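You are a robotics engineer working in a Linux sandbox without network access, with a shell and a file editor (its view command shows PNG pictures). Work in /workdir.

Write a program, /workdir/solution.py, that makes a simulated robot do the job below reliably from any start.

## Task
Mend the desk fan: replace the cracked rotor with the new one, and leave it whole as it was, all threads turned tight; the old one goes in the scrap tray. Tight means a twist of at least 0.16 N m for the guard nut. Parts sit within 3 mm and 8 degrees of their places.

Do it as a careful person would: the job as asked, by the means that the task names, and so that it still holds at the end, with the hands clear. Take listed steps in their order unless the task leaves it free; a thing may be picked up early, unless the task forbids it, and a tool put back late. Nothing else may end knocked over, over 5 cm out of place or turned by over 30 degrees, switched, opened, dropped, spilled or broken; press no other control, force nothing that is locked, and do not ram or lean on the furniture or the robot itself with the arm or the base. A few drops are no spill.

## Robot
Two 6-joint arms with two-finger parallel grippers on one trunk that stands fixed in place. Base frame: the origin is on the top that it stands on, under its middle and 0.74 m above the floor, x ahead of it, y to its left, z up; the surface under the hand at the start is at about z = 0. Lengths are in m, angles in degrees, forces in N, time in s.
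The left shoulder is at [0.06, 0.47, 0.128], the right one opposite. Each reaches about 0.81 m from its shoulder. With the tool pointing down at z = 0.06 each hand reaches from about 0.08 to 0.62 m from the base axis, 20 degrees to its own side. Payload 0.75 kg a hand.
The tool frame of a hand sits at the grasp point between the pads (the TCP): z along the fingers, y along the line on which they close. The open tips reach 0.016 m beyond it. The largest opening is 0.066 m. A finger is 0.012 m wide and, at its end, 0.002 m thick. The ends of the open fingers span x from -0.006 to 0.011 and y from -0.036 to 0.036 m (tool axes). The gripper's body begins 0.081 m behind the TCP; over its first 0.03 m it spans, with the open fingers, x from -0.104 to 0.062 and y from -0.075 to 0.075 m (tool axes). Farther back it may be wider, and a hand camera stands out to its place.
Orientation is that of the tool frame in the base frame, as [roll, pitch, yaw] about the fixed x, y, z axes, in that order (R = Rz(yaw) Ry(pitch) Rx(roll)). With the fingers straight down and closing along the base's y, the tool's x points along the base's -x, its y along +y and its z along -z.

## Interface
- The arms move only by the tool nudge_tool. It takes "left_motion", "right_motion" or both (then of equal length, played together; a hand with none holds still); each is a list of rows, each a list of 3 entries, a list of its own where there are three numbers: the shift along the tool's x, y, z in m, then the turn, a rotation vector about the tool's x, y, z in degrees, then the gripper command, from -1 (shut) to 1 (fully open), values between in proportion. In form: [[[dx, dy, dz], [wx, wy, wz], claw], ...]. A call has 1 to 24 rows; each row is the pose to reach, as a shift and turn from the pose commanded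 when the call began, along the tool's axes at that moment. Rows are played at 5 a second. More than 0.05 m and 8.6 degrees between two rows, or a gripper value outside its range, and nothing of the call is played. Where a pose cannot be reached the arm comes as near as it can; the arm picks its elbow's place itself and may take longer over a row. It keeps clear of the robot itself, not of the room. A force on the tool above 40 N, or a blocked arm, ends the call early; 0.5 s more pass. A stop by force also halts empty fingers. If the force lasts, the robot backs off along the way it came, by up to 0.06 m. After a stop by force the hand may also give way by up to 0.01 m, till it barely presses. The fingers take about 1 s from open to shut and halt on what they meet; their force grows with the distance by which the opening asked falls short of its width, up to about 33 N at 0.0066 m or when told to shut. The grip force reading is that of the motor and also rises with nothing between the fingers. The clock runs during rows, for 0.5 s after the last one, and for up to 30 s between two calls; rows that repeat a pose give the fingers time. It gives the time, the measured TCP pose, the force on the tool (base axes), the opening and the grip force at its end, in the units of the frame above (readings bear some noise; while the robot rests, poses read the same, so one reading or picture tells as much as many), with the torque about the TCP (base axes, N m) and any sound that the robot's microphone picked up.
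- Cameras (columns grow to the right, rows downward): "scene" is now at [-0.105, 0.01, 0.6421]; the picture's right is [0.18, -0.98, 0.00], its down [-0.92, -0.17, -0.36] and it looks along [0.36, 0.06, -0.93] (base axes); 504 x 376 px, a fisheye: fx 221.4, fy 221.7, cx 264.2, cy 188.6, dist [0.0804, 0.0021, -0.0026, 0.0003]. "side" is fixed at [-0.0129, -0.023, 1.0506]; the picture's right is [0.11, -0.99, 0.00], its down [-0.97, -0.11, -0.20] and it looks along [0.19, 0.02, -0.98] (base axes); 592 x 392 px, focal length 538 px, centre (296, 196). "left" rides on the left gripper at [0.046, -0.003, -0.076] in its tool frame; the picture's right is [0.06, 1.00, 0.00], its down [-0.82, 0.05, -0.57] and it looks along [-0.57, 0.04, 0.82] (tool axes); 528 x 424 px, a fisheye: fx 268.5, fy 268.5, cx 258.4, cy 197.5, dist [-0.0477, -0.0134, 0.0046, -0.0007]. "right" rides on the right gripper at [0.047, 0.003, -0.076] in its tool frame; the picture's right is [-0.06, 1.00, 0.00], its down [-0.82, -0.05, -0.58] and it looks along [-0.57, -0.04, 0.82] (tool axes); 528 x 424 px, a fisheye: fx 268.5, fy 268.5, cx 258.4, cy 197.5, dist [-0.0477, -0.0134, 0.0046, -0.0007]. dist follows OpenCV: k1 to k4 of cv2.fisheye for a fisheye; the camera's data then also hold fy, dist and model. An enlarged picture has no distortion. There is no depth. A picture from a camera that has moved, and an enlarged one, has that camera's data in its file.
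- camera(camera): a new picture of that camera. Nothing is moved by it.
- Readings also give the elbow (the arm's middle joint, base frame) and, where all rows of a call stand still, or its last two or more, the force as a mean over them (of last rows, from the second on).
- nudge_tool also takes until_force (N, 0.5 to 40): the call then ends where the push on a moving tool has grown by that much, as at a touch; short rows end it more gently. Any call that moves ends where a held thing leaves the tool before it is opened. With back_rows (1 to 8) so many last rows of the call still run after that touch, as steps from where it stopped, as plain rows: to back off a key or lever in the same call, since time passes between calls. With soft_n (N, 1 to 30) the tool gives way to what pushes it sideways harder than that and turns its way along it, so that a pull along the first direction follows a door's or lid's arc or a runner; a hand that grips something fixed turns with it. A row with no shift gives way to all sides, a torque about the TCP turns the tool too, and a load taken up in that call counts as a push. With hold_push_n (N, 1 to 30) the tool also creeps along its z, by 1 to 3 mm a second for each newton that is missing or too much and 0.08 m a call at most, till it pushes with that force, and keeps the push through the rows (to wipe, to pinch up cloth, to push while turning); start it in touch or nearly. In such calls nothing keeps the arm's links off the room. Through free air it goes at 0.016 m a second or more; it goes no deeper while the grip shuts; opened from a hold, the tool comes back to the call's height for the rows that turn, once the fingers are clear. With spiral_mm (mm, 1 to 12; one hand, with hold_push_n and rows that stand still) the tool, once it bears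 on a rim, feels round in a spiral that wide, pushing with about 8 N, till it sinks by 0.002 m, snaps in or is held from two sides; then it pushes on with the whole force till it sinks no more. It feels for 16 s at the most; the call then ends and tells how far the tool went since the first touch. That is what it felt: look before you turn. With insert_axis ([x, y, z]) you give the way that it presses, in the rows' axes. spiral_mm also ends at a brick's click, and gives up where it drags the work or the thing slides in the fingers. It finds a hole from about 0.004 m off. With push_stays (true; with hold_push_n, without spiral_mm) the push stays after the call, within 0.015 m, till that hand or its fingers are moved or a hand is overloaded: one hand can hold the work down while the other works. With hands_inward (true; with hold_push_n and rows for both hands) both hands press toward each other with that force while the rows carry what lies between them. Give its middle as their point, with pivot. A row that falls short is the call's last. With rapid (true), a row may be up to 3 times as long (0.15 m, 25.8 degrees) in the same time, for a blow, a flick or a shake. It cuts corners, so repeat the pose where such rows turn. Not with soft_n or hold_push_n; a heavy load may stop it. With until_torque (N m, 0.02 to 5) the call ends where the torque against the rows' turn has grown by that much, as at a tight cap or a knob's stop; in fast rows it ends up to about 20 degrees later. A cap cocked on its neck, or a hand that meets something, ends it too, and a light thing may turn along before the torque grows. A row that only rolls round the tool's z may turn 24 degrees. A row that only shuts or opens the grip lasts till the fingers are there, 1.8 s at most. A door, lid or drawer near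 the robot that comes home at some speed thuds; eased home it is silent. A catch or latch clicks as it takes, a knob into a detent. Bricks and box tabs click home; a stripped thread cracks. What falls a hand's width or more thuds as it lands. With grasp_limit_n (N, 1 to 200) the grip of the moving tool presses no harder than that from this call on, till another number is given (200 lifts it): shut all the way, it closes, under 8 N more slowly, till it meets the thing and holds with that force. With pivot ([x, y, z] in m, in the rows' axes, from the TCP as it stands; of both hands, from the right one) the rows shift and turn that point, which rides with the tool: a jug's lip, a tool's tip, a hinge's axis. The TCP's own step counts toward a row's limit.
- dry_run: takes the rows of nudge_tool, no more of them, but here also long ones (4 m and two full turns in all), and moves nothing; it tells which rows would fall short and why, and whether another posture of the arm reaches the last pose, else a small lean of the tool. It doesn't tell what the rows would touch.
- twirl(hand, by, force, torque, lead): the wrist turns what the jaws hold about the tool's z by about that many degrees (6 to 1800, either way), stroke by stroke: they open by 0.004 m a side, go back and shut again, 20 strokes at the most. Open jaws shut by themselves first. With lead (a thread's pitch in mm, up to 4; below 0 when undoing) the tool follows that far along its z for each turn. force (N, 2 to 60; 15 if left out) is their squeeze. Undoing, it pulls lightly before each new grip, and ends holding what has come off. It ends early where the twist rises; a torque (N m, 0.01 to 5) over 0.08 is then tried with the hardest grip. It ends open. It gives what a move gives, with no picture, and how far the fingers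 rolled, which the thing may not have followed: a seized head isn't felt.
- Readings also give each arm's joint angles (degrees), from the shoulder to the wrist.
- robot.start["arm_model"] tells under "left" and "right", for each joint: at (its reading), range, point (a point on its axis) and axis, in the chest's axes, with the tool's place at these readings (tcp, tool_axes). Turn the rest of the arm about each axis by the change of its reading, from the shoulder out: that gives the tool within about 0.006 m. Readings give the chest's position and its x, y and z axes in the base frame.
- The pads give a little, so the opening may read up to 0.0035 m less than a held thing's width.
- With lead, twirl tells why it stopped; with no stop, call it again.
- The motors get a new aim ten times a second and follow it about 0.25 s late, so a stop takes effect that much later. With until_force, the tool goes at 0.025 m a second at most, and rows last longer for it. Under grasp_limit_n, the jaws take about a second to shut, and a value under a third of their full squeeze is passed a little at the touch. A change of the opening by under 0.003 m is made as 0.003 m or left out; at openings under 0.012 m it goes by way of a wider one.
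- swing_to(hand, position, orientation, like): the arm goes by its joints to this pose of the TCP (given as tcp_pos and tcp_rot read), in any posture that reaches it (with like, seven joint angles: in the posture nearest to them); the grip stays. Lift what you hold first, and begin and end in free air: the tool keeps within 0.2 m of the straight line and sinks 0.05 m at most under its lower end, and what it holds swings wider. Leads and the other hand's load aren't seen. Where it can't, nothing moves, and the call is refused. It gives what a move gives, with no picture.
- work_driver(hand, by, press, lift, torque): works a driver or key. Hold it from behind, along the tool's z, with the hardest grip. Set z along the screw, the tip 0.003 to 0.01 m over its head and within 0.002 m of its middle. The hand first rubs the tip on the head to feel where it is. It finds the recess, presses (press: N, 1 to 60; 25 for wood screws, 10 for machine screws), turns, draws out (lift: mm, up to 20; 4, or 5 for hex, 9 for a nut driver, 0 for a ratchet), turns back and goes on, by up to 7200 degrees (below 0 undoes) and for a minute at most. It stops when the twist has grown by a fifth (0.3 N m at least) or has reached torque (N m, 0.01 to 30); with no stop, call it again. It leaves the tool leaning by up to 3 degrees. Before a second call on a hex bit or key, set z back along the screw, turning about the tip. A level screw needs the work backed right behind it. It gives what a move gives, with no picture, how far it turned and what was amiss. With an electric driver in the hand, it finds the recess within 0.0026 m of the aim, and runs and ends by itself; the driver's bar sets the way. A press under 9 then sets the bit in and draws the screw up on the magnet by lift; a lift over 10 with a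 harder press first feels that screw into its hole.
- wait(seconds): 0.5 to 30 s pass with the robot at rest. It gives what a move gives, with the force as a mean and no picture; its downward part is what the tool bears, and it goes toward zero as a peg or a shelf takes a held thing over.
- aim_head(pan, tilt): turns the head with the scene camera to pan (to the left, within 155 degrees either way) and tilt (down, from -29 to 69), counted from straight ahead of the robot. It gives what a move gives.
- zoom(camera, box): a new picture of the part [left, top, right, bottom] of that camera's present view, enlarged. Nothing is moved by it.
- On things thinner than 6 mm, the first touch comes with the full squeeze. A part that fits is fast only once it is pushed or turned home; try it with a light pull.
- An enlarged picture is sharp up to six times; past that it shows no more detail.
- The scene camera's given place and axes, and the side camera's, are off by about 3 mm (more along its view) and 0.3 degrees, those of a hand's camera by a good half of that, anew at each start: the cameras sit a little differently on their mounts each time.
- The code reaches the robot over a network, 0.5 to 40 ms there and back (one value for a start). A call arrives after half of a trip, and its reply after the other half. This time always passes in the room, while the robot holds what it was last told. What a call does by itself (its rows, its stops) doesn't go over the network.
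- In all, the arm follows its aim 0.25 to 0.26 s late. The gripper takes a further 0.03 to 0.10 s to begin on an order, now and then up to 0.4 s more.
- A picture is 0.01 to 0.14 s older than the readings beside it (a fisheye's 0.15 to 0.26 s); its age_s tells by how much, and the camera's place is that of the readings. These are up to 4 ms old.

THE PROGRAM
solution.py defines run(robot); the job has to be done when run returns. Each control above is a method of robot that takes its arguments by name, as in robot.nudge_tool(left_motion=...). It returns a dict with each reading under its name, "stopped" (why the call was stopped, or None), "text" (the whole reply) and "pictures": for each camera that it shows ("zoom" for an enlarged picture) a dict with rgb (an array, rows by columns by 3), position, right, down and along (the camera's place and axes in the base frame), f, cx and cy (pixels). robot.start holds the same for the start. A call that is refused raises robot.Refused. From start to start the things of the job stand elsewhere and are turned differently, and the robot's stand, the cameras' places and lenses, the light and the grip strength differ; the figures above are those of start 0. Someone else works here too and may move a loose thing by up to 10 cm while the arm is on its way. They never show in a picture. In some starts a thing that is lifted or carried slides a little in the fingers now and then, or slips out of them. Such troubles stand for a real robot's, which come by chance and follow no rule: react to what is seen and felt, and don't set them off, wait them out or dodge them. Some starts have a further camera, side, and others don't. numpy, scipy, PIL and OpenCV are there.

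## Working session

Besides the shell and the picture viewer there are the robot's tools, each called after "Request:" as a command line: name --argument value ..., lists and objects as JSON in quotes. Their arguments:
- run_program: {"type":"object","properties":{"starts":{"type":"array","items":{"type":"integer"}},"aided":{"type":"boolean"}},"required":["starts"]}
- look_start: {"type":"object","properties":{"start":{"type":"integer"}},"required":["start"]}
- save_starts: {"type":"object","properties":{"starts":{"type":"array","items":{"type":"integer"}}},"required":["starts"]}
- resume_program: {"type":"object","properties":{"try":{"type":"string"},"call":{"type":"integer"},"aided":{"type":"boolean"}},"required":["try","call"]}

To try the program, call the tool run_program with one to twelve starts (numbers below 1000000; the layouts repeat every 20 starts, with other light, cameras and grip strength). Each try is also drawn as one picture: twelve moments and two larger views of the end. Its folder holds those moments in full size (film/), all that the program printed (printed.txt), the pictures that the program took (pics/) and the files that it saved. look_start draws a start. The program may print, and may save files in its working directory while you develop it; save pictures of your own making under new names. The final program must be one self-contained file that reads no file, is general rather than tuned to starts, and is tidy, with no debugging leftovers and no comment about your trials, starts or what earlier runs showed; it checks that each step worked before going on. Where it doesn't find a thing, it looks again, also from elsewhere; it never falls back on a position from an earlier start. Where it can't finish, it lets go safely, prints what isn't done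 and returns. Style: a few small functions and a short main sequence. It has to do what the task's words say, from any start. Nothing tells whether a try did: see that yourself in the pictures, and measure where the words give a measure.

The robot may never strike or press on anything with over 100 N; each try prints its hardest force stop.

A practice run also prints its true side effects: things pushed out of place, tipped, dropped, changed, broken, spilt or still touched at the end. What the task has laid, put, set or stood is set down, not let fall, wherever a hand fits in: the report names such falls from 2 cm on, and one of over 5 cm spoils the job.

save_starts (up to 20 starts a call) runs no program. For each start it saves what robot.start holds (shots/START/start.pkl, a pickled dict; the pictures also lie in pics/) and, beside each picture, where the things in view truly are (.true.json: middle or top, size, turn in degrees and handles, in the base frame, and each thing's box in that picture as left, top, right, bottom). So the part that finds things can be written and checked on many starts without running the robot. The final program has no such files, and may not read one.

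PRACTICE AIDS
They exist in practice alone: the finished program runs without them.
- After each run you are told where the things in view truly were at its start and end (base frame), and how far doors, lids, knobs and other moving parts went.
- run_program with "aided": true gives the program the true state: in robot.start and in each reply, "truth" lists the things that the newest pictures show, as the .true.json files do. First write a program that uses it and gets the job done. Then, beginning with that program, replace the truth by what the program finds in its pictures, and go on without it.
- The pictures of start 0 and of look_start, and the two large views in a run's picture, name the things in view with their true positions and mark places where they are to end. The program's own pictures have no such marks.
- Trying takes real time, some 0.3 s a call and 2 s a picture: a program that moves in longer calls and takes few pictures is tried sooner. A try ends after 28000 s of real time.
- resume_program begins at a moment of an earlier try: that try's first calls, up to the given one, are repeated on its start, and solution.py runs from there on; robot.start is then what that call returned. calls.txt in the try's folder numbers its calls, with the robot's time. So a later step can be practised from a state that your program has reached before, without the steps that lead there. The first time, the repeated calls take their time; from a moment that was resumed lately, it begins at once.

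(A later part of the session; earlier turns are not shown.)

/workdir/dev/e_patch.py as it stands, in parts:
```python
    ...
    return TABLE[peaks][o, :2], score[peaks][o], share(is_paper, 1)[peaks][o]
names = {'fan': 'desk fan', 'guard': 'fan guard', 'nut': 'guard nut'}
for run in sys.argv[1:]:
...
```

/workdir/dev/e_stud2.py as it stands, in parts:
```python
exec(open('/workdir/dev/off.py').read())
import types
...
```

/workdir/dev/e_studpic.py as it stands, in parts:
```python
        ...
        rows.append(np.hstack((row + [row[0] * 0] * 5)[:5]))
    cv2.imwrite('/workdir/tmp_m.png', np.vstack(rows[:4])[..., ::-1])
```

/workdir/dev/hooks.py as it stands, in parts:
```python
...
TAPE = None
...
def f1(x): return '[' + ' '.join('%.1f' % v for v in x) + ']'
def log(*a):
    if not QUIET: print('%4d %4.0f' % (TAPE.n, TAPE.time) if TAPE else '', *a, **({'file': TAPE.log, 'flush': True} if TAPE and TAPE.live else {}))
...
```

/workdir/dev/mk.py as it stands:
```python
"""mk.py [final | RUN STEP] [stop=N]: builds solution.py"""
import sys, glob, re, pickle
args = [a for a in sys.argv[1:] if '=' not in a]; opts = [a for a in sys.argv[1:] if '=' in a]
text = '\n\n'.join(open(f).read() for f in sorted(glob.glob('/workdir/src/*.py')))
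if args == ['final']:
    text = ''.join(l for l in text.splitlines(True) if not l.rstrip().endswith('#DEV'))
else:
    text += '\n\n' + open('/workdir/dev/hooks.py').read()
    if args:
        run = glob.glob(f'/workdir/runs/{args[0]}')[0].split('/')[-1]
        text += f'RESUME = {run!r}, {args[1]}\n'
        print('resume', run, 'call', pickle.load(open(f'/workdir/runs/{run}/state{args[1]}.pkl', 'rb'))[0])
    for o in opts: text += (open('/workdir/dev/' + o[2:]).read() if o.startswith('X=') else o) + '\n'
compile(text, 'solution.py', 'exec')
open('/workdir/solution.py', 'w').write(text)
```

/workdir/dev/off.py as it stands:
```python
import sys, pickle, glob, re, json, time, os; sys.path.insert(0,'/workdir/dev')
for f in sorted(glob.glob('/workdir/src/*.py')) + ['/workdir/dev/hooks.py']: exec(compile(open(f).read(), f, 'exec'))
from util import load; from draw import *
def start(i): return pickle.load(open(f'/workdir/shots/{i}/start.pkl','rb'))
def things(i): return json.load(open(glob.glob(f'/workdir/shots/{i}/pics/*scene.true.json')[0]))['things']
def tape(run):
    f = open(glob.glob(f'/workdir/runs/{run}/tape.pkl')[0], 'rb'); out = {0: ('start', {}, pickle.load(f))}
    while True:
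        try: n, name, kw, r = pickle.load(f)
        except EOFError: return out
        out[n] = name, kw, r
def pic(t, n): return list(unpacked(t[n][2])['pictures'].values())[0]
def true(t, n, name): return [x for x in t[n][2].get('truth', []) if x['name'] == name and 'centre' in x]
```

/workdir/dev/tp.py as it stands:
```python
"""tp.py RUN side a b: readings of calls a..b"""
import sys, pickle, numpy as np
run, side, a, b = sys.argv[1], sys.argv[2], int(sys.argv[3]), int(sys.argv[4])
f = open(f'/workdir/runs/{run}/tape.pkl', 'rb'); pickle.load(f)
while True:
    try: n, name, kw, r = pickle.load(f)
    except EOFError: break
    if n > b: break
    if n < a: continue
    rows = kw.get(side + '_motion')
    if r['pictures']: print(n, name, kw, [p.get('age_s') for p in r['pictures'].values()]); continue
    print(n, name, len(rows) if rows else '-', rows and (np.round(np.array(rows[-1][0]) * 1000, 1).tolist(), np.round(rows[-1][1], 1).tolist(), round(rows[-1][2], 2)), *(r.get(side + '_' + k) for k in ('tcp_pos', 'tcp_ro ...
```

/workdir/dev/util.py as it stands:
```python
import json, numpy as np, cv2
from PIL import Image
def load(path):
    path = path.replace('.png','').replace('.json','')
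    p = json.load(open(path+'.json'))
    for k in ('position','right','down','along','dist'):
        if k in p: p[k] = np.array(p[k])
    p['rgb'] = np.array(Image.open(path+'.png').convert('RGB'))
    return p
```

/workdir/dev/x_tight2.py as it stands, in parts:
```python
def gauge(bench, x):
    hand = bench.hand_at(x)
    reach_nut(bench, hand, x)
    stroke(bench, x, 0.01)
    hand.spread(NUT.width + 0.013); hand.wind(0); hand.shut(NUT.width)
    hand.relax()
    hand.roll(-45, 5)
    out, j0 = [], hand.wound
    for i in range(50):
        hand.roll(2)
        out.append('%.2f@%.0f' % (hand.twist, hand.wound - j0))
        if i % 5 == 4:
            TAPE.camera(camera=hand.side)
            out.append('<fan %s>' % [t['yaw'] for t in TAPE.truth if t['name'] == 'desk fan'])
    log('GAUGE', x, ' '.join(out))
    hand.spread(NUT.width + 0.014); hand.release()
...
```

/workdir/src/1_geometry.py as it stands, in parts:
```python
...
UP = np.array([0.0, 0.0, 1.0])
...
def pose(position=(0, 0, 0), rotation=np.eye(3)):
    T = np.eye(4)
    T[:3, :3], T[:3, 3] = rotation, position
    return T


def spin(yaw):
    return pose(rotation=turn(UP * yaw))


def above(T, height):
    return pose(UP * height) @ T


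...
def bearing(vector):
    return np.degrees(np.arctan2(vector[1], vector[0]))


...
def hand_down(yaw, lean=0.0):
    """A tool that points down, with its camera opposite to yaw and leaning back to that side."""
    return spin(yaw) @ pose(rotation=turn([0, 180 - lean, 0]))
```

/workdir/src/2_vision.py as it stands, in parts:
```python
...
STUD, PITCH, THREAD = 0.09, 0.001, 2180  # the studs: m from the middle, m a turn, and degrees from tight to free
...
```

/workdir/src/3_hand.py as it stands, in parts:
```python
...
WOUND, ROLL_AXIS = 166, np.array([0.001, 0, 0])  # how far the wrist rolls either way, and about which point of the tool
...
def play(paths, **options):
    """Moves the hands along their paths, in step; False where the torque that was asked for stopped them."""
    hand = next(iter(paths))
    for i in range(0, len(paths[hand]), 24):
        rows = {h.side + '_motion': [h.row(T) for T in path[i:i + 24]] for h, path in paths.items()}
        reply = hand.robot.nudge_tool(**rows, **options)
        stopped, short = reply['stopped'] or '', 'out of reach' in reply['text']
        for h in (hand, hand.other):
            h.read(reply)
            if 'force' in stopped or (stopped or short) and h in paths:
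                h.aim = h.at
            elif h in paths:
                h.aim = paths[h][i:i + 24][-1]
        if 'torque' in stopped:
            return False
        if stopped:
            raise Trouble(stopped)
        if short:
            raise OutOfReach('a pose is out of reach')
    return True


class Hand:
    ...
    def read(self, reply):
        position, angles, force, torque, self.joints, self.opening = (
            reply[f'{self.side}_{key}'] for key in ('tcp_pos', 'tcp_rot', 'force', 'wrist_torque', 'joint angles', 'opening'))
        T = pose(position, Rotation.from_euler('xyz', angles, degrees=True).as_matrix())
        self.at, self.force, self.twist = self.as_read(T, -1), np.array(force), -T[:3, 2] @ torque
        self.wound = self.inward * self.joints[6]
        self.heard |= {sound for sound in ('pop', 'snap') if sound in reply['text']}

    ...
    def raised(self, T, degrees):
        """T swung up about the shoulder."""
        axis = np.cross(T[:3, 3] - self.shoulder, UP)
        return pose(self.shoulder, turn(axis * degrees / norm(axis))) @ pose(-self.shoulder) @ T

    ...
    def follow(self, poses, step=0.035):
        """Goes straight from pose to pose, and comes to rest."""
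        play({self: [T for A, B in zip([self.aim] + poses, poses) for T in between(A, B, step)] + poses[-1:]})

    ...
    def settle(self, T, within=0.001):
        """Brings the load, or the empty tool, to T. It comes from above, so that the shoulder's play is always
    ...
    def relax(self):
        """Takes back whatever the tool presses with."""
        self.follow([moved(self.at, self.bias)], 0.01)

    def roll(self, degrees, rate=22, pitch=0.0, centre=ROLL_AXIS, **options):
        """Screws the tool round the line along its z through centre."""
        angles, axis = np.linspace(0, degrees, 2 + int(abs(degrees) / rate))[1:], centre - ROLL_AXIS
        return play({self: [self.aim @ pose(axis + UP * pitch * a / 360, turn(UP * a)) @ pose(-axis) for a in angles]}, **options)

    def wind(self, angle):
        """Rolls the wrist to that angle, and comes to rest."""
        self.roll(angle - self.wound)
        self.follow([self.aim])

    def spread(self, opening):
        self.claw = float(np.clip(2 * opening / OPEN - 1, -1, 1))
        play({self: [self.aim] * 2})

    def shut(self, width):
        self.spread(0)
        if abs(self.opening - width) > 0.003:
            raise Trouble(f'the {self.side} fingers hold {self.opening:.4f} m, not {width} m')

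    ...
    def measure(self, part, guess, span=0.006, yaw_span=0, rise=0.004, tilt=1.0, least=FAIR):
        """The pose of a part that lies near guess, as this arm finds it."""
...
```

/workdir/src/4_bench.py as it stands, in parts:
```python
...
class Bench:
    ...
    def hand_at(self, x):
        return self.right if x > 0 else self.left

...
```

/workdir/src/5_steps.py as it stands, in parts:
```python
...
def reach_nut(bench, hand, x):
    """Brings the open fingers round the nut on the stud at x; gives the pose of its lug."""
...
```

View /workdir/runs/064_start3/film.png

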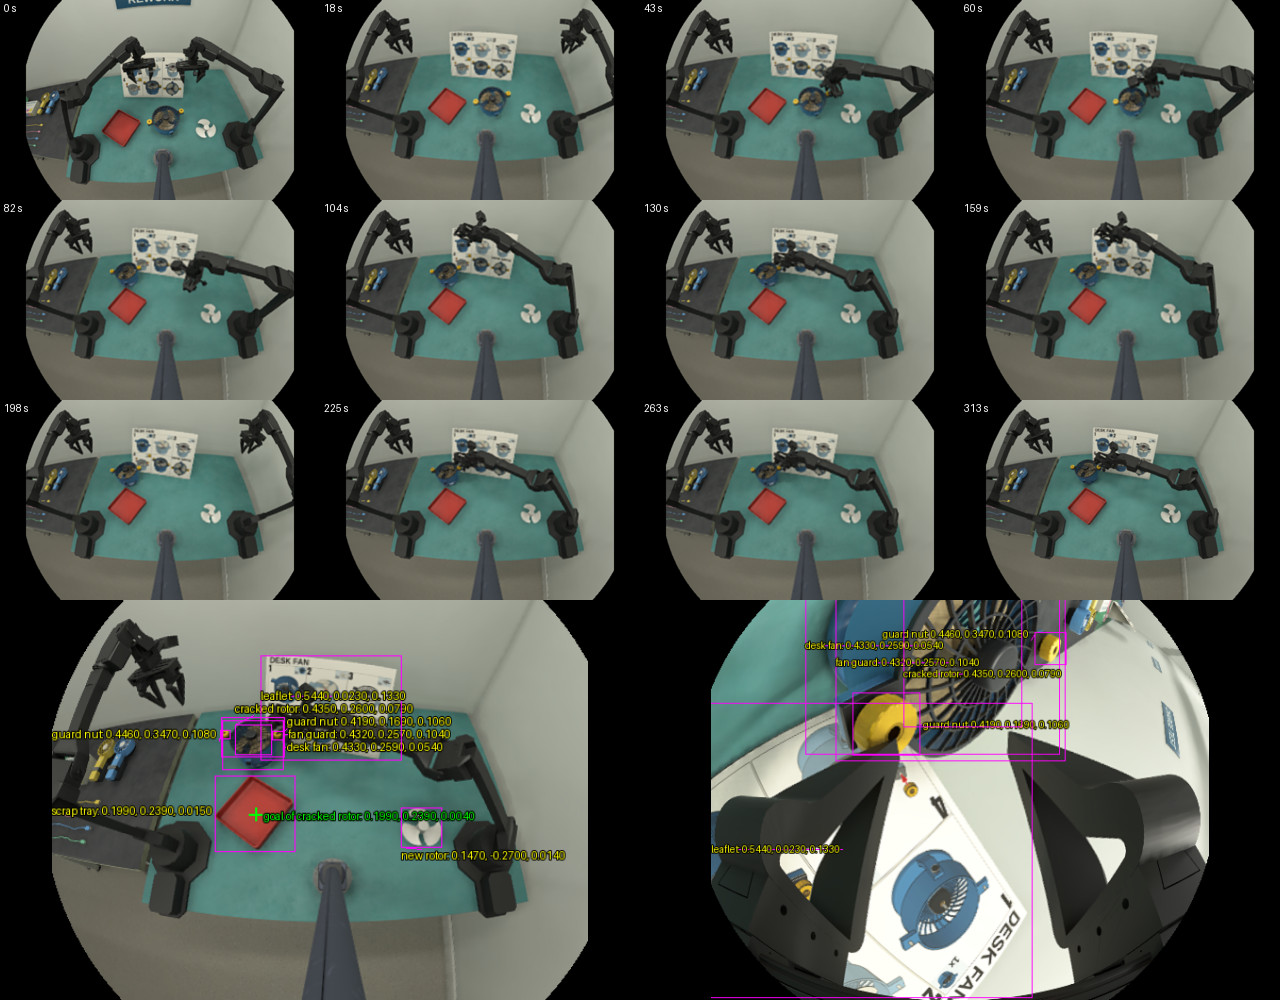

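```bash
cd /workdir && python3 dev/tp.py 064_start56 right 140 179 | cut -c1-200 | sed 's/nudge_tool//' ; cat > dev/e_ev.py <<'E'
exec(open('/workdir/dev/off.py').read())
ims=[]
for run,ns in (('064_start3',[39,63]),('064_start56',None),('061_start64',[22])):
    t=tape(run)
    if ns is None: ns=[n for n in t if n<176 and t[n][0]=='camera'][-1:]
    for n in ns:
        im=pic(t,n)['rgb'][90:250,170:350]; im=cv2.resize(im,None,fx=3.2,fy=3.2,interpolation=cv2.INTER_CUBIC)
        cv2.putText(im,'%s %d'%(run,n),(5,25),0,.8,(255,0,255),2); ims.append(im)
        print(run,n,[(x['name'][-5:],x['centre'],x['yaw'],x['tilt']) for x in t[n][2]['truth'] if x['name'] in('desk fan','guard nut') and 'centre' in x])
    if run=='064_start56':
        n=[n for n in t if n>176 and t[n][0]=='camera'][0]; print(run,n,[(x['name'][-5:],x['centre'],x['yaw'],x['tilt']) for x in t[n][2]['truth'] if x['name'] in('desk fan','guard nut') and 'centre' in x])
cv2.imwrite('/workdir/tmp_m.png',np.vstack([np.hstack(ims[:2]),np.hstack(ims[2:])])[...,::-1])
E
timeout 300 python3 dev/e_ev.py
```

```text
140  1 ([-0.0, 0.0, 0.0], [0.0, 0.0, 2.0], -1.0) [0.3809, -0.0188, 0.1168] [-178.7, -0.2, -98.1] [-15.5, -22.8, -0.2] [0.31, -0.07, 0.44] 0.0242 32.9 j7 -27.0 
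141 camera {'camera': 'right'} [0.245]
142  1 ([-0.0, 0.0, 0.0], [-0.0, -0.0, 2.0], -1.0) [0.3808, -0.019, 0.1167] [-178.8, -0.5, -99.8] [2.4, 3.6, 11.8] [-0.16, 0.33, 0.54] 0.0242 32.5 j7 -25.3 
143  1 ([0.0, 0.0, 0.0], [-0.0, 0.0, 2.0], -1.0) [0.3804, -0.0188, 0.1167] [-178.8, -0.6, -101.6] [2.3, 4.3, 8.7] [0.18, -0.07, 0.55] 0.0242 33.2 j7 -23.4 
144  1 ([0.0, 0.0, 0.0], [0.0, 0.0, 2.0], -1.0) [0.3785, -0.018, 0.1168] [-178.8, -0.6, -103.4] [0.7, 2.8, 9.0] [0.15, -0.07, 0.56] 0.0242 32.8 j7 -21.4 
145  1 ([0.0, 0.0, 0.0], [-0.0, -0.0, 2.0], -1.0) [0.3769, -0.0173, 0.117] [-178.9, -0.6, -105.6] [-3.8, -3.8, 5.4] [0.16, -0.11, 0.55] 0.0242 32.7 j7 -19.1 
146  1 ([0.0, 0.0, 0.0], [-0.0, 0.0, 2.0], -1.0) [0.3756, -0.0165, 0.117] [-179.0, -0.5, -107.4] [-0.7, 3.5, 8.5] [0.13, -0.03, 0.52] 0.0242 32.5 j7 -17.2 
147 camera {'camera': 'right'} [0.245]
148  1 ([0.0, 0.0, 0.0], [0.0, 0.0, 2.0], -1.0) [0.3745, -0.0162, 0.1166] [-179.3, -0.4, -109.2] [7.5, 14.3, 16.5] [-0.37, 0.44, 0.53] 0.0242 33.0 j7 -15.3 
149  1 ([-0.0, -0.0, 0.0], [-0.0, 0.0, 2.0], -1.0) [0.3731, -0.0153, 0.1169] [-179.2, -0.3, -111.3] [-1.0, 4.2, 10.9] [-0.32, 0.38, 0.54] 0.0242 33.2 j7 -13.1 
150  1 ([0.0, -0.0, 0.0], [-0.0, 0.0, 2.0], -1.0) [0.3719, -0.0144, 0.1168] [-179.3, -0.2, -113.0] [-10.1, -8.2, 5.6] [-0.18, 0.3, 0.57] 0.0242 33.5 j7 -11.3 
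151  1 ([0.0, 0.0, 0.0], [0.0, -0.0, 2.0], -1.0) [0.3717, -0.0134, 0.1175] [-179.4, 0.0, -114.9] [-15.7, -16.5, -0.5] [0.18, -0.04, 0.49] 0.0242 32.2 j7 -9.3 
152  1 ([0.0, 0.0, 0.0], [0.0, 0.0, 2.0], -1.0) [0.3718, -0.0127, 0.1171] [-179.5, -0.1, -116.9] [-3.4, 2.4, 8.2] [-0.06, 0.3, 0.51] 0.0242 33.3 j7 -7.3 
153 camera {'camera': 'right'} [0.258]
154  1 ([-0.0, 0.0, 0.0], [-0.0, -0.0, 2.0], -1.0) [0.3716, -0.0128, 0.1172] [-179.4, -0.1, -118.8] [-5.4, -0.8, 7.1] [0.27, 0.16, 0.59] 0.0245 32.8 j7 -5.4 
155  1 ([0.0, -0.0, 0.0], [-0.0, 0.0, 2.0], -1.0) [0.3715, -0.013, 0.1172] [-179.4, -0.2, -120.8] [-5.1, -1.9, 7.3] [0.36, 0.14, 0.56] 0.0245 33.4 j7 -3.4 
156  1 ([-0.0, -0.0, 0.0], [-0.0, -0.0, 2.0], -1.0) [0.3709, -0.0137, 0.1169] [-179.5, 0.0, -122.7] [5.5, 16.7, 15.9] [-0.31, 0.38, 0.5] 0.0245 33.1 j7 -1.4 
157  1 ([0.0, -0.0, 0.0], [0.0, -0.0, 2.0], -1.0) [0.3707, -0.0139, 0.117] [-179.5, 0.0, -125.1] [-14.2, -12.9, 1.3] [0.28, 0.09, 0.5] 0.0248 32.6 j7 0.9 
158  1 ([0.0, 0.0, 0.0], [-0.0, 0.0, 2.0], -1.0) [0.3706, -0.014, 0.1171] [-179.5, 0.0, -127.1] [-6.4, -2.0, 8.3] [0.35, 0.07, 0.5] 0.0248 32.7 j7 2.9 
159 camera {'camera': 'right'} [0.257]
160  1 ([-0.0, -0.0, 0.0], [-0.0, -0.0, 2.0], -1.0) [0.3735, -0.0155, 0.1165] [-179.1, 0.0, -130.0] [-14.6, -15.1, 0.2] [0.04, 0.12, 0.28] 0.0242 33.2 j7 5.6 
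161  1 ([-0.0, 0.0, 0.0], [-0.0, 0.0, 2.0], -1.0) [0.374, -0.0159, 0.1164] [-179.1, 0.0, -131.9] [-1.9, 3.8, 8.5] [-0.03, 0.05, 0.34] 0.0239 32.9 j7 7.4 
162  1 ([0.0, 0.0, 0.0], [0.0, 0.0, 2.0], -1.0) [0.3738, -0.0164, 0.1164] [-179.2, 0.1, -133.6] [7.9, 15.6, 15.3] [-0.24, 0.43, 0.42] 0.0239 33.1 j7 9.2 
163  1 ([-0.0, 0.0, 0.0], [-0.0, -0.0, 2.0], -1.0) [0.3737, -0.0165, 0.1165] [-179.2, 0.1, -135.4] [-12.8, -14.1, 0.3] [0.26, -0.15, 0.49] 0.0239 32.8 j7 10.9 
164  1 ([0.0, -0.0, 0.0], [0.0, -0.0, 2.0], -1.0) [0.3744, -0.0165, 0.1166] [-179.1, 0.2, -137.2] [-3.4, 1.3, 7.2] [0.23, -0.16, 0.51] 0.0239 33.4 j7 12.7 
165 camera {'camera': 'right'} [0.247]
166  1 ([-0.0, 0.0, 0.0], [-0.0, -0.0, 2.0], -1.0) [0.3748, -0.0168, 0.1166] [-179.1, 0.2, -140.3] [-13.9, -14.7, 0.1] [-0.12, 0.01, 0.2] 0.0232 33.1 j7 15.7 
167  1 ([0.0, 0.0, 0.0], [0.0, 0.0, 2.0], -1.0) [0.3765, -0.0169, 0.1167] [-179.1, 0.3, -142.8] [-18.5, -22.6, -1.0] [0.16, 0.03, 0.12] 0.0232 32.6 j7 18.1 
168  1 ([-0.0, -0.0, 0.0], [0.0, 0.0, 2.0], -1.0) [0.3767, -0.0168, 0.1166] [-179.2, 0.4, -145.0] [-7.4, -6.0, 2.5] [-0.11, 0.13, 0.15] 0.0226 33.2 j7 20.3 
169  1 ([-0.0, 0.0, 0.0], [-0.0, -0.0, 2.0], -1.0) [0.377, -0.0168, 0.1166] [-179.2, 0.4, -147.3] [1.3, 6.3, 9.3] [-0.23, 0.33, 0.08] 0.022 33.3 j7 22.5 
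170  1 ([0.0, 0.0, 0.0], [-0.0, 0.0, 2.0], -1.0) [0.377, -0.0168, 0.1166] [-179.2, 0.4, -148.7] [2.3, 8.0, 9.6] [-0.21, 0.12, 0.15] 0.0217 32.7 j7 23.9 
171 camera {'camera': 'right'} [0.247]
172  1 ([0.0, 0.0, 0.0], [0.0, -0.0, 2.0], -1.0) [0.377, -0.0169, 0.1165] [-179.2, 0.5, -150.3] [-6.7, -5.5, 4.4] [-0.11, 0.04, 0.25] 0.0217 32.6 j7 25.5 
173  1 ([-0.0, 0.0, 0.0], [-0.0, 0.0, 2.0], -1.0) [0.377, -0.0169, 0.1165] [-179.2, 0.5, -152.6] [-9.0, -6.5, 2.4] [-0.11, 0.1, 0.17] 0.0211 32.3 j7 27.8 
174  1 ([0.0, 0.0, 0.0], [0.0, 0.0, 2.0], -1.0) [0.377, -0.0168, 0.1165] [-179.3, 0.5, -154.2] [-6.5, -7.2, 2.5] [0.08, -0.1, 0.35] 0.0211 33.2 j7 29.4 
175  1 ([-0.0, 0.0, 0.0], [-0.0, -0.0, 2.0], -1.0) [0.377, -0.0168, 0.1164] [-179.3, 0.5, -156.5] [5.8, 12.2, 13.1] [-0.19, 0.25, 0.21] 0.0208 32.9 j7 31.8 
176  1 ([0.0, 0.0, -0.0], [-0.0, -0.0, 2.0], -1.0) [0.3794, -0.0183, 0.1161] [-179.1, 0.8, -159.5] [11.9, 18.9, 8.8] [-0.28, 0.09, -0.06] 0.0 26.1 j7 34.6 stopped in row 1 (right hand): the 
177  2 ([-1.3, -0.7, -5.9], [-0.4, -0.6, -0.0], -1.0) [0.3796, -0.0185, 0.1182] [-179.1, 0.8, -159.5] [9.7, 14.2, 4.5] [-0.23, 0.22, 0.01] 0.0 26.1 j7 34.5 stopped in row 1 (right hand): the
178 swing_to - None [0.3795, -0.0185, 0.1181] [-179.1, 0.8, -159.5] [9.0, 13.1, 5.0] [-0.26, 0.19, -0.01] 0.0 26.0 j7 34.5 
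179  24 ([157.8, -358.7, -208.4], [0.6, 1.9, 8.5], -1.0) [0.3567, -0.4095, 0.3265] [-179.5, -1.7, -167.9] [13.1, 2.7, 9.4] [-0.14, 0.26, -0.02] 0.0 26.3 j7 -0.5 
064_start3 39 [('k fan', [0.201, -0.033, 0.053], -74.0, 0), ('d nut', [0.177, 0.054, 0.106], -74.0, 0), ('d nut', [0.226, -0.119, 0.107], -39.0, 0)]
064_start3 63 [('k fan', [0.202, -0.033, 0.053], -74.0, 0), ('d nut', [0.177, 0.054, 0.106], -74.0, 0), ('d nut', [0.226, -0.119, 0.107], -73.0, 0)]
064_start56 171 [('k fan', [0.348, 0.071, 0.053], -67.0, 0), ('d nut', [0.312, 0.154, 0.107], -67.0, 0), ('d nut', [0.383, -0.012, 0.106], -92.0, 0)]
064_start56 185 [('k fan', [0.351, 0.068, 0.053], -60.0, 0), ('d nut', [0.306, 0.146, 0.106], -60.0, 0), ('d nut', [0.396, -0.01, 0.106], -85.0, 0)]
061_start64 22 [('k fan', [0.343, -0.041, 0.053], -76.0, 0), ('d nut', [0.322, 0.046, 0.106], -76.0, 0), ('d nut', [0.364, -0.129, 0.106], -76.0, 0)]
```

View /workdir/tmp_m.png

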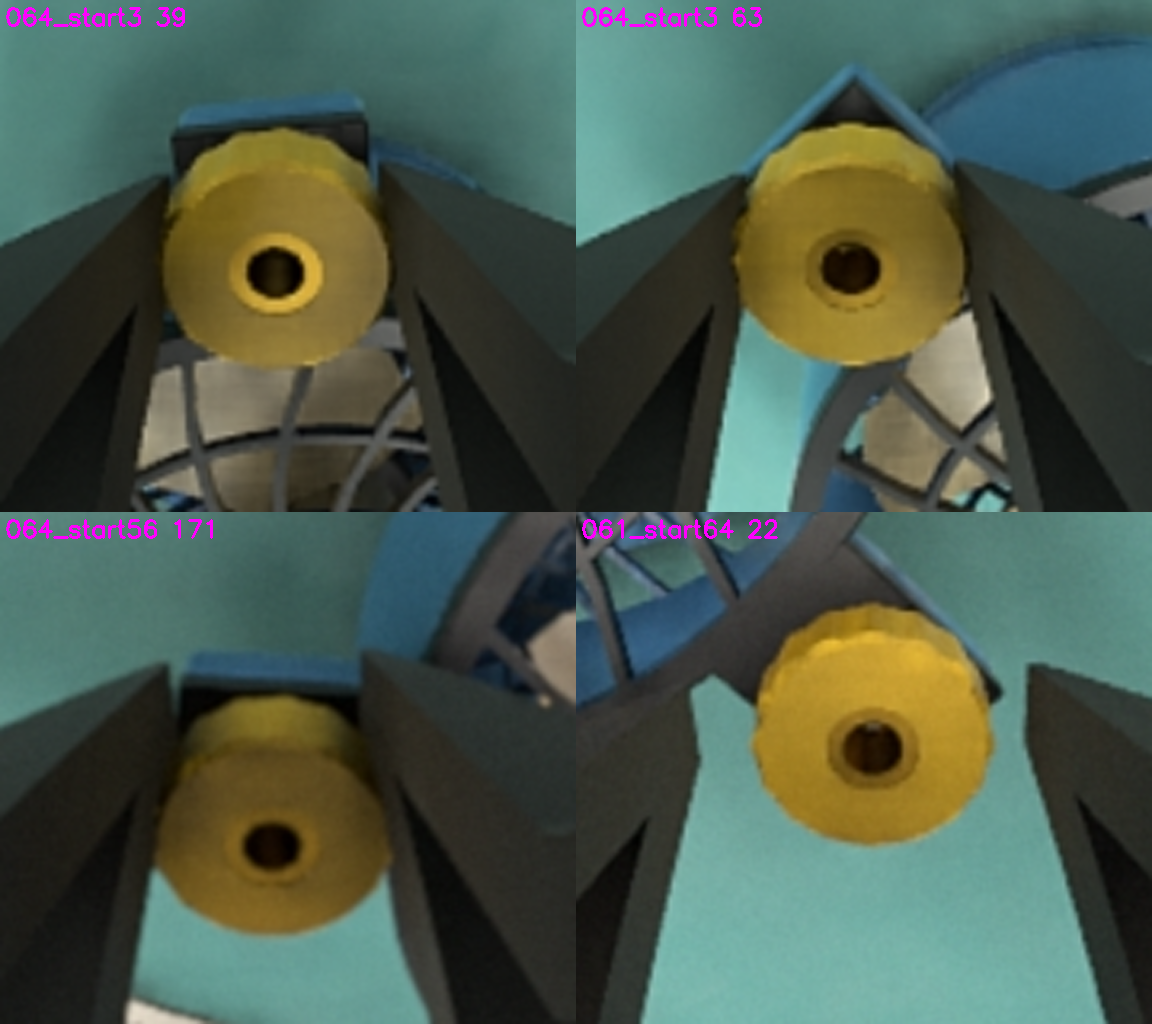

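```bash
cd /workdir && sed -n '60,67p' runs/064_start3/calls.txt | cut -c1-260; cat > solution.py <<'E'
def show(tag, r):
    print(tag, r['time_s'], *(r['right_' + k] for k in ('tcp_pos', 'force', 'wrist_torque', 'opening')), r['right_joint angles'][6], (r['stopped'] or '')[:90])
def run(robot):
    for i in range(3):
        show('wait', robot.wait(seconds=1))
    for i in range(16):
        r = robot.nudge_tool(right_motion=[[[0, 0, 0], [0, 0, 0.5], -1.0]])
        show('roll', r)
        if r['stopped']: break
E
```

```text
60 72.2 s nudge_tool
61 73.1 s nudge_tool
62 73.8 s nudge_tool
63 73.9 s camera
64 74.6 s nudge_tool
65 75.5 s nudge_tool
66 76.5 s nudge_tool
67 77.6 s nudge_tool
```

Request:
resume_program --try "064_start3" --call 64 --aided true

```text
start 3: the program ran to its end; ended at 84 s after 9 calls; force stops 0; side effects: none; picture: runs/065_start3/film.png
truly, at the start (base frame, m): desk fan middle [0.201, -0.033, 0.053], turned -74.0 degrees; fan guard middle [0.201, -0.033, 0.104], turned -74.0 degrees; new rotor middle [0.147, -0.27, 0.014], turned -13.0 degrees; guard nut middle [0.177, 0.054, 0.106], turned -74.0 degrees; guard nut middle [0.226, -0.119, 0.106], turned -74.0 degrees; cracked rotor middle [0.2, -0.035, 0.078], turned -74.0 degrees; scrap tray top [0.199, 0.239, 0.004], turned -123.0 degrees; leaflet middle [0.51, 0.028, 0.133], turned -97.0 degrees; scrap tray middle [0.199, 0.239, 0.015], turned -123.0 degrees
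truly, at the end (base frame, m): desk fan middle [0.37, 0.061, 0.058], turned -64.0 degrees; fan guard middle [0.365, 0.064, 0.109], turned -65.0 degrees; new rotor middle [0.147, -0.27, 0.014], turned -13.0 degrees; guard nut middle [0.326, 0.144, 0.106], turned -65.0 degrees; guard nut middle [0.404, -0.018, 0.117], turned -151.0 degrees; cracked rotor middle [0.367, 0.06, 0.083], turned -64.0 degrees; scrap tray top [0.199, 0.239, 0.004], turned -123.0 degrees; leaflet middle [0.573, 0.025, 0.133], turned -99.0 degrees; scrap tray middle [0.199, 0.239, 0.015], turned -123.0 degrees
wait 76.1 [0.2223, -0.1089, 0.1178] [1.5, 1.0, 6.9] [-0.34, 0.09, 0.19] 0.0241 6.4 
wait 77.6 [0.2223, -0.1089, 0.1178] [1.4, 0.3, 7.1] [-0.36, 0.13, 0.15] 0.0241 6.5 
wait 79.2 [0.2223, -0.1089, 0.1178] [0.8, 0.1, 6.1] [-0.37, 0.08, 0.12] 0.0241 6.6 
roll 79.9 [0.2223, -0.1089, 0.1178] [-1.7, -4.8, 3.4] [0.13, 0.34, 0.18] 0.0241 7.0 
roll 80.6 [0.2223, -0.1089, 0.1178] [-4.6, -10.3, 0.0] [0.35, -0.22, 0.3] 0.0241 7.4 
roll 81.3 [0.2222, -0.1088, 0.1178] [0.2, -3.7, 2.1] [0.0, 0.34, 0.22] 0.0241 8.3 
roll 82.0 [0.2222, -0.1089, 0.1178] [-0.9, -0.4, 7.4] [-0.51, -0.01, 0.2] 0.0241 8.5 
roll 82.8 [0.2223, -0.1088, 0.1177] [1.3, 1.8, 7.3] [-0.44, 0.21, 0.29] 0.0241 8.8 
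roll 84.2 [0.2218, -0.1104, 0.1163] [-1.8, -1.6, -0.1] [0.03, -0.09, 0.01] 0.0 10.4 stopped in row 1 (right hand): the held thing left the tool; the commanded pose is now the
```

```bash
cd /workdir && cat > solution.py <<'E'
def show(tag, r):
    print(tag, r['right_wrist_torque'][2], r['right_opening'], r['right_joint angles'][6], (r['stopped'] or '')[:70], end=' | ')
def nut(robot):
    print([(t['centre'], t['yaw']) for t in robot.camera(camera='right')['truth'] if t['name'] == 'guard nut' and 'centre' in t and t['centre'][1] < 0])
def run(robot):
    go = lambda a, c: robot.nudge_tool(right_motion=[[[0, 0, 0], [0, 0, a], c]] * (1 if c < 0 and a else 2))
    show('open', go(0, 0.14)); show('turn', go(-8, 0.14)); show('shut', go(0, -1.0)); nut(robot)
    for i in range(24):
        r = go(0.7, -1.0)
        show('', r)
        if i % 6 == 5: nut(robot)
        if r['stopped']: break
E
```

```text
(no output)
```

Request:
resume_program --try "064_start3" --call 64 --aided true

```text
start 3: the program ran to its end; ended at 95 s after 32 calls; force stops 0; side effects: df nut is still touched; picture: runs/066_start3/film.png
truly, at the start (base frame, m): desk fan middle [0.201, -0.033, 0.053], turned -74.0 degrees; fan guard middle [0.201, -0.033, 0.104], turned -74.0 degrees; new rotor middle [0.147, -0.27, 0.014], turned -13.0 degrees; guard nut middle [0.177, 0.054, 0.106], turned -74.0 degrees; guard nut middle [0.226, -0.119, 0.106], turned -74.0 degrees; cracked rotor middle [0.2, -0.035, 0.078], turned -74.0 degrees; scrap tray top [0.199, 0.239, 0.004], turned -123.0 degrees; leaflet middle [0.51, 0.028, 0.133], turned -97.0 degrees; scrap tray middle [0.199, 0.239, 0.015], turned -123.0 degrees
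truly, at the end (base frame, m): desk fan middle [0.202, -0.032, 0.053], turned -75.0 degrees; fan guard middle [0.202, -0.032, 0.104], turned -75.0 degrees; new rotor middle [0.147, -0.27, 0.014], turned -13.0 degrees; guard nut middle [0.178, 0.054, 0.106], turned -75.0 degrees; guard nut middle [0.225, -0.119, 0.106], turned -81.0 degrees; cracked rotor middle [0.201, -0.035, 0.078], turned -75.0 degrees; scrap tray top [0.199, 0.239, 0.004], turned -123.0 degrees; leaflet middle [0.51, 0.028, 0.133], turned -97.0 degrees; scrap tray middle [0.199, 0.239, 0.015], turned -123.0 degrees
open 0.0 0.0371 7.4  | turn -0.1 0.0371 -0.2  | shut -0.01 0.0246 -0.2  | [([0.226, -0.119, 0.106], -74.0)]
 0.12 0.0246 -0.2  |  0.23 0.0246 0.0  |  0.25 0.0246 0.6  |  0.21 0.0244 1.3  |  0.23 0.0244 2.0  |  0.21 0.0244 2.9  | [([0.226, -0.119, 0.107], -74.0)]
 0.22 0.0244 3.8  |  0.18 0.0244 4.1  |  0.2 0.0244 4.8  |  0.26 0.0244 5.4  |  0.33 0.0244 6.1  |  0.29 0.0244 6.7  | [([0.226, -0.119, 0.106], -76.0)]
 0.3 0.0244 7.3  |  0.27 0.0244 8.1  |  0.3 0.0244 9.0  |  0.28 0.0244 9.4  |  0.32 0.0244 9.9  |  0.35 0.0244 10.8  | [([0.226, -0.119, 0.106], -79.0)]
 0.23 0.0244 11.7  |  0.3 0.0244 12.3  |  0.31 0.0244 13.0  |  0.32 0.0244 13.6  |  0.33 0.0244 14.3  |  0.31 0.0244 14.8  | [([0.225, -0.119, 0.106], -81.0)]
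```

```bash
cd /workdir && cat > dev/x_stress.py <<'E'
CONDS = [dict(dz=0, limit=200)]
PASSES = 12
def stress(bench, x):
    global NUT
    import random
    random.seed(str(TAPE.start['left_tcp_pos']) + str(TAPE.start['left_force']))
    cond = random.choice(CONDS)
    NUT = NUT._replace(grip=NUT.grip + cond['dz'])
    hand = bench.hand_at(x)
    reach_nut(bench, hand, x)
    play({hand: [hand.aim] * 2}, grasp_limit_n=cond['limit'])
    for p in range(PASSES):
        hand.relax(); hand.spread(NUT.width + 0.013)
        nut = hand.at[:3, 3] - UP * NUT.grip
        hand.follow([hand.raised(hand.aim, 2.5)])
        hand.wind(random.uniform(-30, 120))
        nut = hand.measure(NUT, pose(nut) @ spin(bearing(hand.at[:, 0])), 0.008)
        hand.settle(above(nut, NUT.grip) @ hand_down(180) @ pose(-ROLL_AXIS))
        hand.shut(NUT.width)
        out, j0 = [], hand.wound
        try:
            for i in range(10):
                hand.roll(3, 0.127)
                out.append('%.2f/%.0f' % (hand.twist, hand.opening * 1e4))
                if hand.opening < 0.0232: break
        except Trouble as e:
            rel = inv(nut) @ hand.at
            TAPE.camera(camera='scene')
            fan = [t['centre'] for t in TAPE.truth if t['name'] == 'desk fan']
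            log('EVENT', cond, 'pass', p, 'at %.0f' % (hand.wound - j0), ' '.join(out), str(e)[30:90], 'fan', fan, f1(bench.fan[:3, 3] * 1000))
            raise SystemExit
        log('PASS', cond, p, 'h %.1f' % ((hand.at - nut)[2, 3] * 1000), ' '.join(out))
        hand.spread(NUT.width + 0.013)
    raise SystemExit
STEPS = (('stress', stress, STUD),)
E
python3 dev/mk.py X=x_stress.py
```

```text
(no output)
```

Request:
run_program --starts '[3,64,8,79,2,5]' --aided true

```text
start 3: the program ran to its end; ended at 806 s after 254 calls; force stops 0; side effects: none; picture: runs/067_start3/film.png
truly, at the start (base frame, m): desk fan middle [0.201, -0.033, 0.053], turned -74.0 degrees; fan guard middle [0.201, -0.033, 0.104], turned -74.0 degrees; new rotor middle [0.147, -0.27, 0.014], turned -13.0 degrees; guard nut middle [0.177, 0.054, 0.106], turned -74.0 degrees; guard nut middle [0.226, -0.119, 0.106], turned -74.0 degrees; cracked rotor middle [0.2, -0.035, 0.078], turned -74.0 degrees; scrap tray top [0.199, 0.239, 0.004], turned -123.0 degrees; leaflet middle [0.51, 0.028, 0.133], turned -97.0 degrees; scrap tray middle [0.199, 0.239, 0.015], turned -123.0 degrees
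truly, at the end (base frame, m): desk fan middle [0.232, -0.027, 0.053], turned -100.0 degrees; fan guard middle [0.232, -0.027, 0.104], turned -99.0 degrees; new rotor middle [0.147, -0.27, 0.014], turned -13.0 degrees; guard nut middle [0.247, 0.062, 0.106], turned -99.0 degrees; guard nut middle [0.217, -0.115, 0.106], turned -153.0 degrees; cracked rotor middle [0.23, -0.028, 0.078], turned -100.0 degrees; scrap tray top [0.199, 0.239, 0.004], turned -123.0 degrees; leaflet middle [0.51, 0.028, 0.133], turned -97.0 degrees; scrap tray middle [0.199, 0.239, 0.015], turned -123.0 degrees

start 64: the program ran to its end; ended at 807 s after 255 calls; force stops 0; side effects: none; picture: runs/067_start64/film.png
truly, at the start (base frame, m): desk fan middle [0.343, -0.041, 0.053], turned -76.0 degrees; fan guard middle [0.343, -0.041, 0.104], turned -76.0 degrees; new rotor middle [0.203, -0.321, 0.014], turned -124.0 degrees; guard nut middle [0.322, 0.046, 0.106], turned -76.0 degrees; guard nut middle [0.364, -0.129, 0.106], turned -76.0 degrees; cracked rotor middle [0.342, -0.043, 0.078], turned -76.0 degrees; scrap tray top [0.194, 0.219, 0.004], turned -109.0 degrees; scrap tray middle [0.194, 0.219, 0.015], turned -109.0 degrees; leaflet middle [0.587, -0.12, 0.133], turned -93.0 degrees
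truly, at the end (base frame, m): desk fan middle [0.417, -0.151, 0.053], turned 128.0 degrees; fan guard middle [0.417, -0.151, 0.104], turned 128.0 degrees; new rotor middle [0.203, -0.321, 0.014], turned -124.0 degrees; guard nut middle [0.473, -0.222, 0.106], turned 129.0 degrees; guard nut middle [0.361, -0.081, 0.106], turned 62.0 degrees; cracked rotor middle [0.417, -0.149, 0.078], turned 128.0 degrees; scrap tray top [0.194, 0.219, 0.004], turned -109.0 degrees; leaflet middle [0.589, -0.12, 0.133], turned -93.0 degrees; scrap tray middle [0.194, 0.219, 0.015], turned -109.0 degrees

start 8: the program ran to its end; ended at 819 s after 259 calls; force stops 0; side effects: none; picture: runs/067_start8/film.png
truly, at the start (base frame, m): desk fan middle [0.206, 0.027, 0.053], turned -97.0 degrees; fan guard middle [0.206, 0.027, 0.104], turned -97.0 degrees; new rotor middle [0.168, -0.251, 0.014], turned -37.0 degrees; guard nut middle [0.216, 0.117, 0.106], turned -97.0 degrees; guard nut middle [0.196, -0.062, 0.106], turned -97.0 degrees; cracked rotor middle [0.204, 0.026, 0.078], turned -97.0 degrees; scrap tray top [0.265, 0.325, 0.004], turned -94.0 degrees; scrap tray middle [0.265, 0.325, 0.015], turned -94.0 degrees; leaflet middle [0.524, -0.015, 0.133], turned -96.0 degrees
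truly, at the end (base frame, m): desk fan middle [0.272, -0.074, 0.053], turned 151.0 degrees; fan guard middle [0.272, -0.074, 0.104], turned 151.0 degrees; new rotor middle [0.168, -0.251, 0.014], turned -37.0 degrees; guard nut middle [0.351, -0.118, 0.106], turned 151.0 degrees; guard nut middle [0.194, -0.03, 0.106], turned 96.0 degrees; cracked rotor middle [0.271, -0.072, 0.078], turned 151.0 degrees; scrap tray top [0.265, 0.325, 0.004], turned -94.0 degrees; leaflet middle [0.524, -0.015, 0.133], turned -96.0 degrees; scrap tray middle [0.265, 0.325, 0.015], turned -94.0 degrees

start 79: the program ran to its end; ended at 798 s after 253 calls; force stops 0; side effects: none; picture: runs/067_start79/film.png
truly, at the start (base frame, m): desk fan middle [0.203, -0.065, 0.053], turned -51.0 degrees; fan guard middle [0.203, -0.065, 0.104], turned -51.0 degrees; new rotor middle [0.396, -0.297, 0.014], turned 161.0 degrees; guard nut middle [0.147, 0.005, 0.106], turned -51.0 degrees; guard nut middle [0.259, -0.135, 0.106], turned -51.0 degrees; cracked rotor middle [0.203, -0.068, 0.078], turned -51.0 degrees; scrap tray top [0.279, 0.252, 0.004], turned -107.0 degrees; scrap tray middle [0.279, 0.252, 0.015], turned -107.0 degrees; leaflet middle [0.6, -0.002, 0.133], turned -90.0 degrees
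truly, at the end (base frame, m): desk fan middle [0.244, -0.026, 0.053], turned -103.0 degrees; fan guard middle [0.244, -0.026, 0.104], turned -103.0 degrees; new rotor middle [0.396, -0.297, 0.014], turned 161.0 degrees; guard nut middle [0.264, 0.062, 0.106], turned -103.0 degrees; guard nut middle [0.224, -0.113, 0.106], turned -157.0 degrees; cracked rotor middle [0.242, -0.027, 0.078], turned -103.0 degrees; scrap tray top [0.279, 0.252, 0.004], turned -107.0 degrees; scrap tray middle [0.279, 0.252, 0.015], turned -107.0 degrees; leaflet middle [0.6, -0.002, 0.133], turned -90.0 degrees

start 2: the program ran to its end; ended at 804 s after 255 calls; force stops 0; side effects: none; picture: runs/067_start2/film.png
truly, at the start (base frame, m): desk fan middle [0.278, -0.084, 0.053], turned -112.0 degrees; fan guard middle [0.278, -0.084, 0.104], turned -112.0 degrees; new rotor middle [0.443, -0.346, 0.014], turned -153.0 degrees; guard nut middle [0.312, -0.001, 0.106], turned -112.0 degrees; guard nut middle [0.244, -0.168, 0.106], turned -112.0 degrees; cracked rotor middle [0.276, -0.085, 0.078], turned -112.0 degrees; scrap tray top [0.21, 0.25, 0.004], turned -99.0 degrees; leaflet middle [0.529, -0.003, 0.133], turned -91.0 degrees; scrap tray middle [0.21, 0.25, 0.015], turned -99.0 degrees
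truly, at the end (base frame, m): desk fan middle [0.331, -0.131, 0.053], turned 167.0 degrees; fan guard middle [0.331, -0.131, 0.104], turned 167.0 degrees; new rotor middle [0.443, -0.346, 0.014], turned -153.0 degrees; guard nut middle [0.419, -0.151, 0.106], turned 167.0 degrees; guard nut middle [0.244, -0.111, 0.106], turned 107.0 degrees; cracked rotor middle [0.33, -0.129, 0.078], turned 167.0 degrees; scrap tray top [0.21, 0.25, 0.004], turned -99.0 degrees; leaflet middle [0.529, -0.003, 0.133], turned -91.0 degrees; scrap tray middle [0.21, 0.25, 0.015], turned -99.0 degrees

start 5: the program ran to its end; ended at 824 s after 260 calls; force stops 0; side effects: none; picture: runs/067_start5/film.png
truly, at the start (base frame, m): desk fan middle [0.368, -0.021, 0.053], turned -95.0 degrees; fan guard middle [0.368, -0.021, 0.104], turned -95.0 degrees; new rotor middle [0.352, -0.235, 0.014], turned -92.0 degrees; guard nut middle [0.376, 0.069, 0.106], turned -95.0 degrees; guard nut middle [0.361, -0.111, 0.106], turned -95.0 degrees; cracked rotor middle [0.366, -0.022, 0.078], turned -95.0 degrees; scrap tray top [0.219, 0.24, 0.004], turned -83.0 degrees; scrap tray middle [0.219, 0.24, 0.015], turned -83.0 degrees; leaflet middle [0.606, -0.013, 0.133], turned -94.0 degrees
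truly, at the end (base frame, m): desk fan middle [0.427, -0.071, 0.053], turned 171.0 degrees; fan guard middle [0.427, -0.071, 0.104], turned 171.0 degrees; new rotor middle [0.352, -0.235, 0.014], turned -92.0 degrees; guard nut middle [0.516, -0.085, 0.106], turned 172.0 degrees; guard nut middle [0.338, -0.058, 0.106], turned 114.0 degrees; cracked rotor middle [0.426, -0.07, 0.078], turned 171.0 degrees; scrap tray top [0.219, 0.24, 0.004], turned -83.0 degrees; leaflet middle [0.606, -0.013, 0.133], turned -94.0 degrees; scrap tray middle [0.219, 0.24, 0.015], turned -83.0 degrees
```

```bash
cd /workdir; for d in runs/067*; do echo $d $(grep -c PASS $d/log.txt); grep -h "EVENT\|TROUBLE\|Error" $d/log.txt | cut -c1-300; done; grep -h PASS runs/067_start3/log.txt | cut -c1-200 | head -5
```

```text
runs/067_start2 12
runs/067_start3 12
runs/067_start5 12
runs/067_start64 12
runs/067_start79 12
runs/067_start8 12
  37   99 PASS {'dz': 0, 'limit': 200} 0 h 20.5 0.27/246 0.21/246 0.10/244 0.19/241 0.30/241 0.27/241 0.30/241 0.42/241 0.42/241 0.40/241
  58  166 PASS {'dz': 0, 'limit': 200} 1 h 22.1 0.39/241 0.53/244 0.46/244 0.40/246 0.42/246 0.41/246 0.19/244 0.18/241 0.25/238 0.36/238
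  77  229 PASS {'dz': 0, 'limit': 200} 2 h 21.9 0.31/241 0.49/241 0.56/244 0.49/241 0.44/244 0.42/244 0.40/246 0.40/246 0.41/246 0.19/244
  97  294 PASS {'dz': 0, 'limit': 200} 3 h 19.8 0.38/249 0.36/249 0.30/249 0.24/246 0.23/244 0.21/244 0.25/241 0.42/241 0.50/244 0.49/244
 117  358 PASS {'dz': 0, 'limit': 200} 4 h 21.0 0.43/246 0.39/249 0.39/249 0.33/249 0.30/246 0.23/244 0.17/241 0.33/241 0.32/241 0.48/241
```

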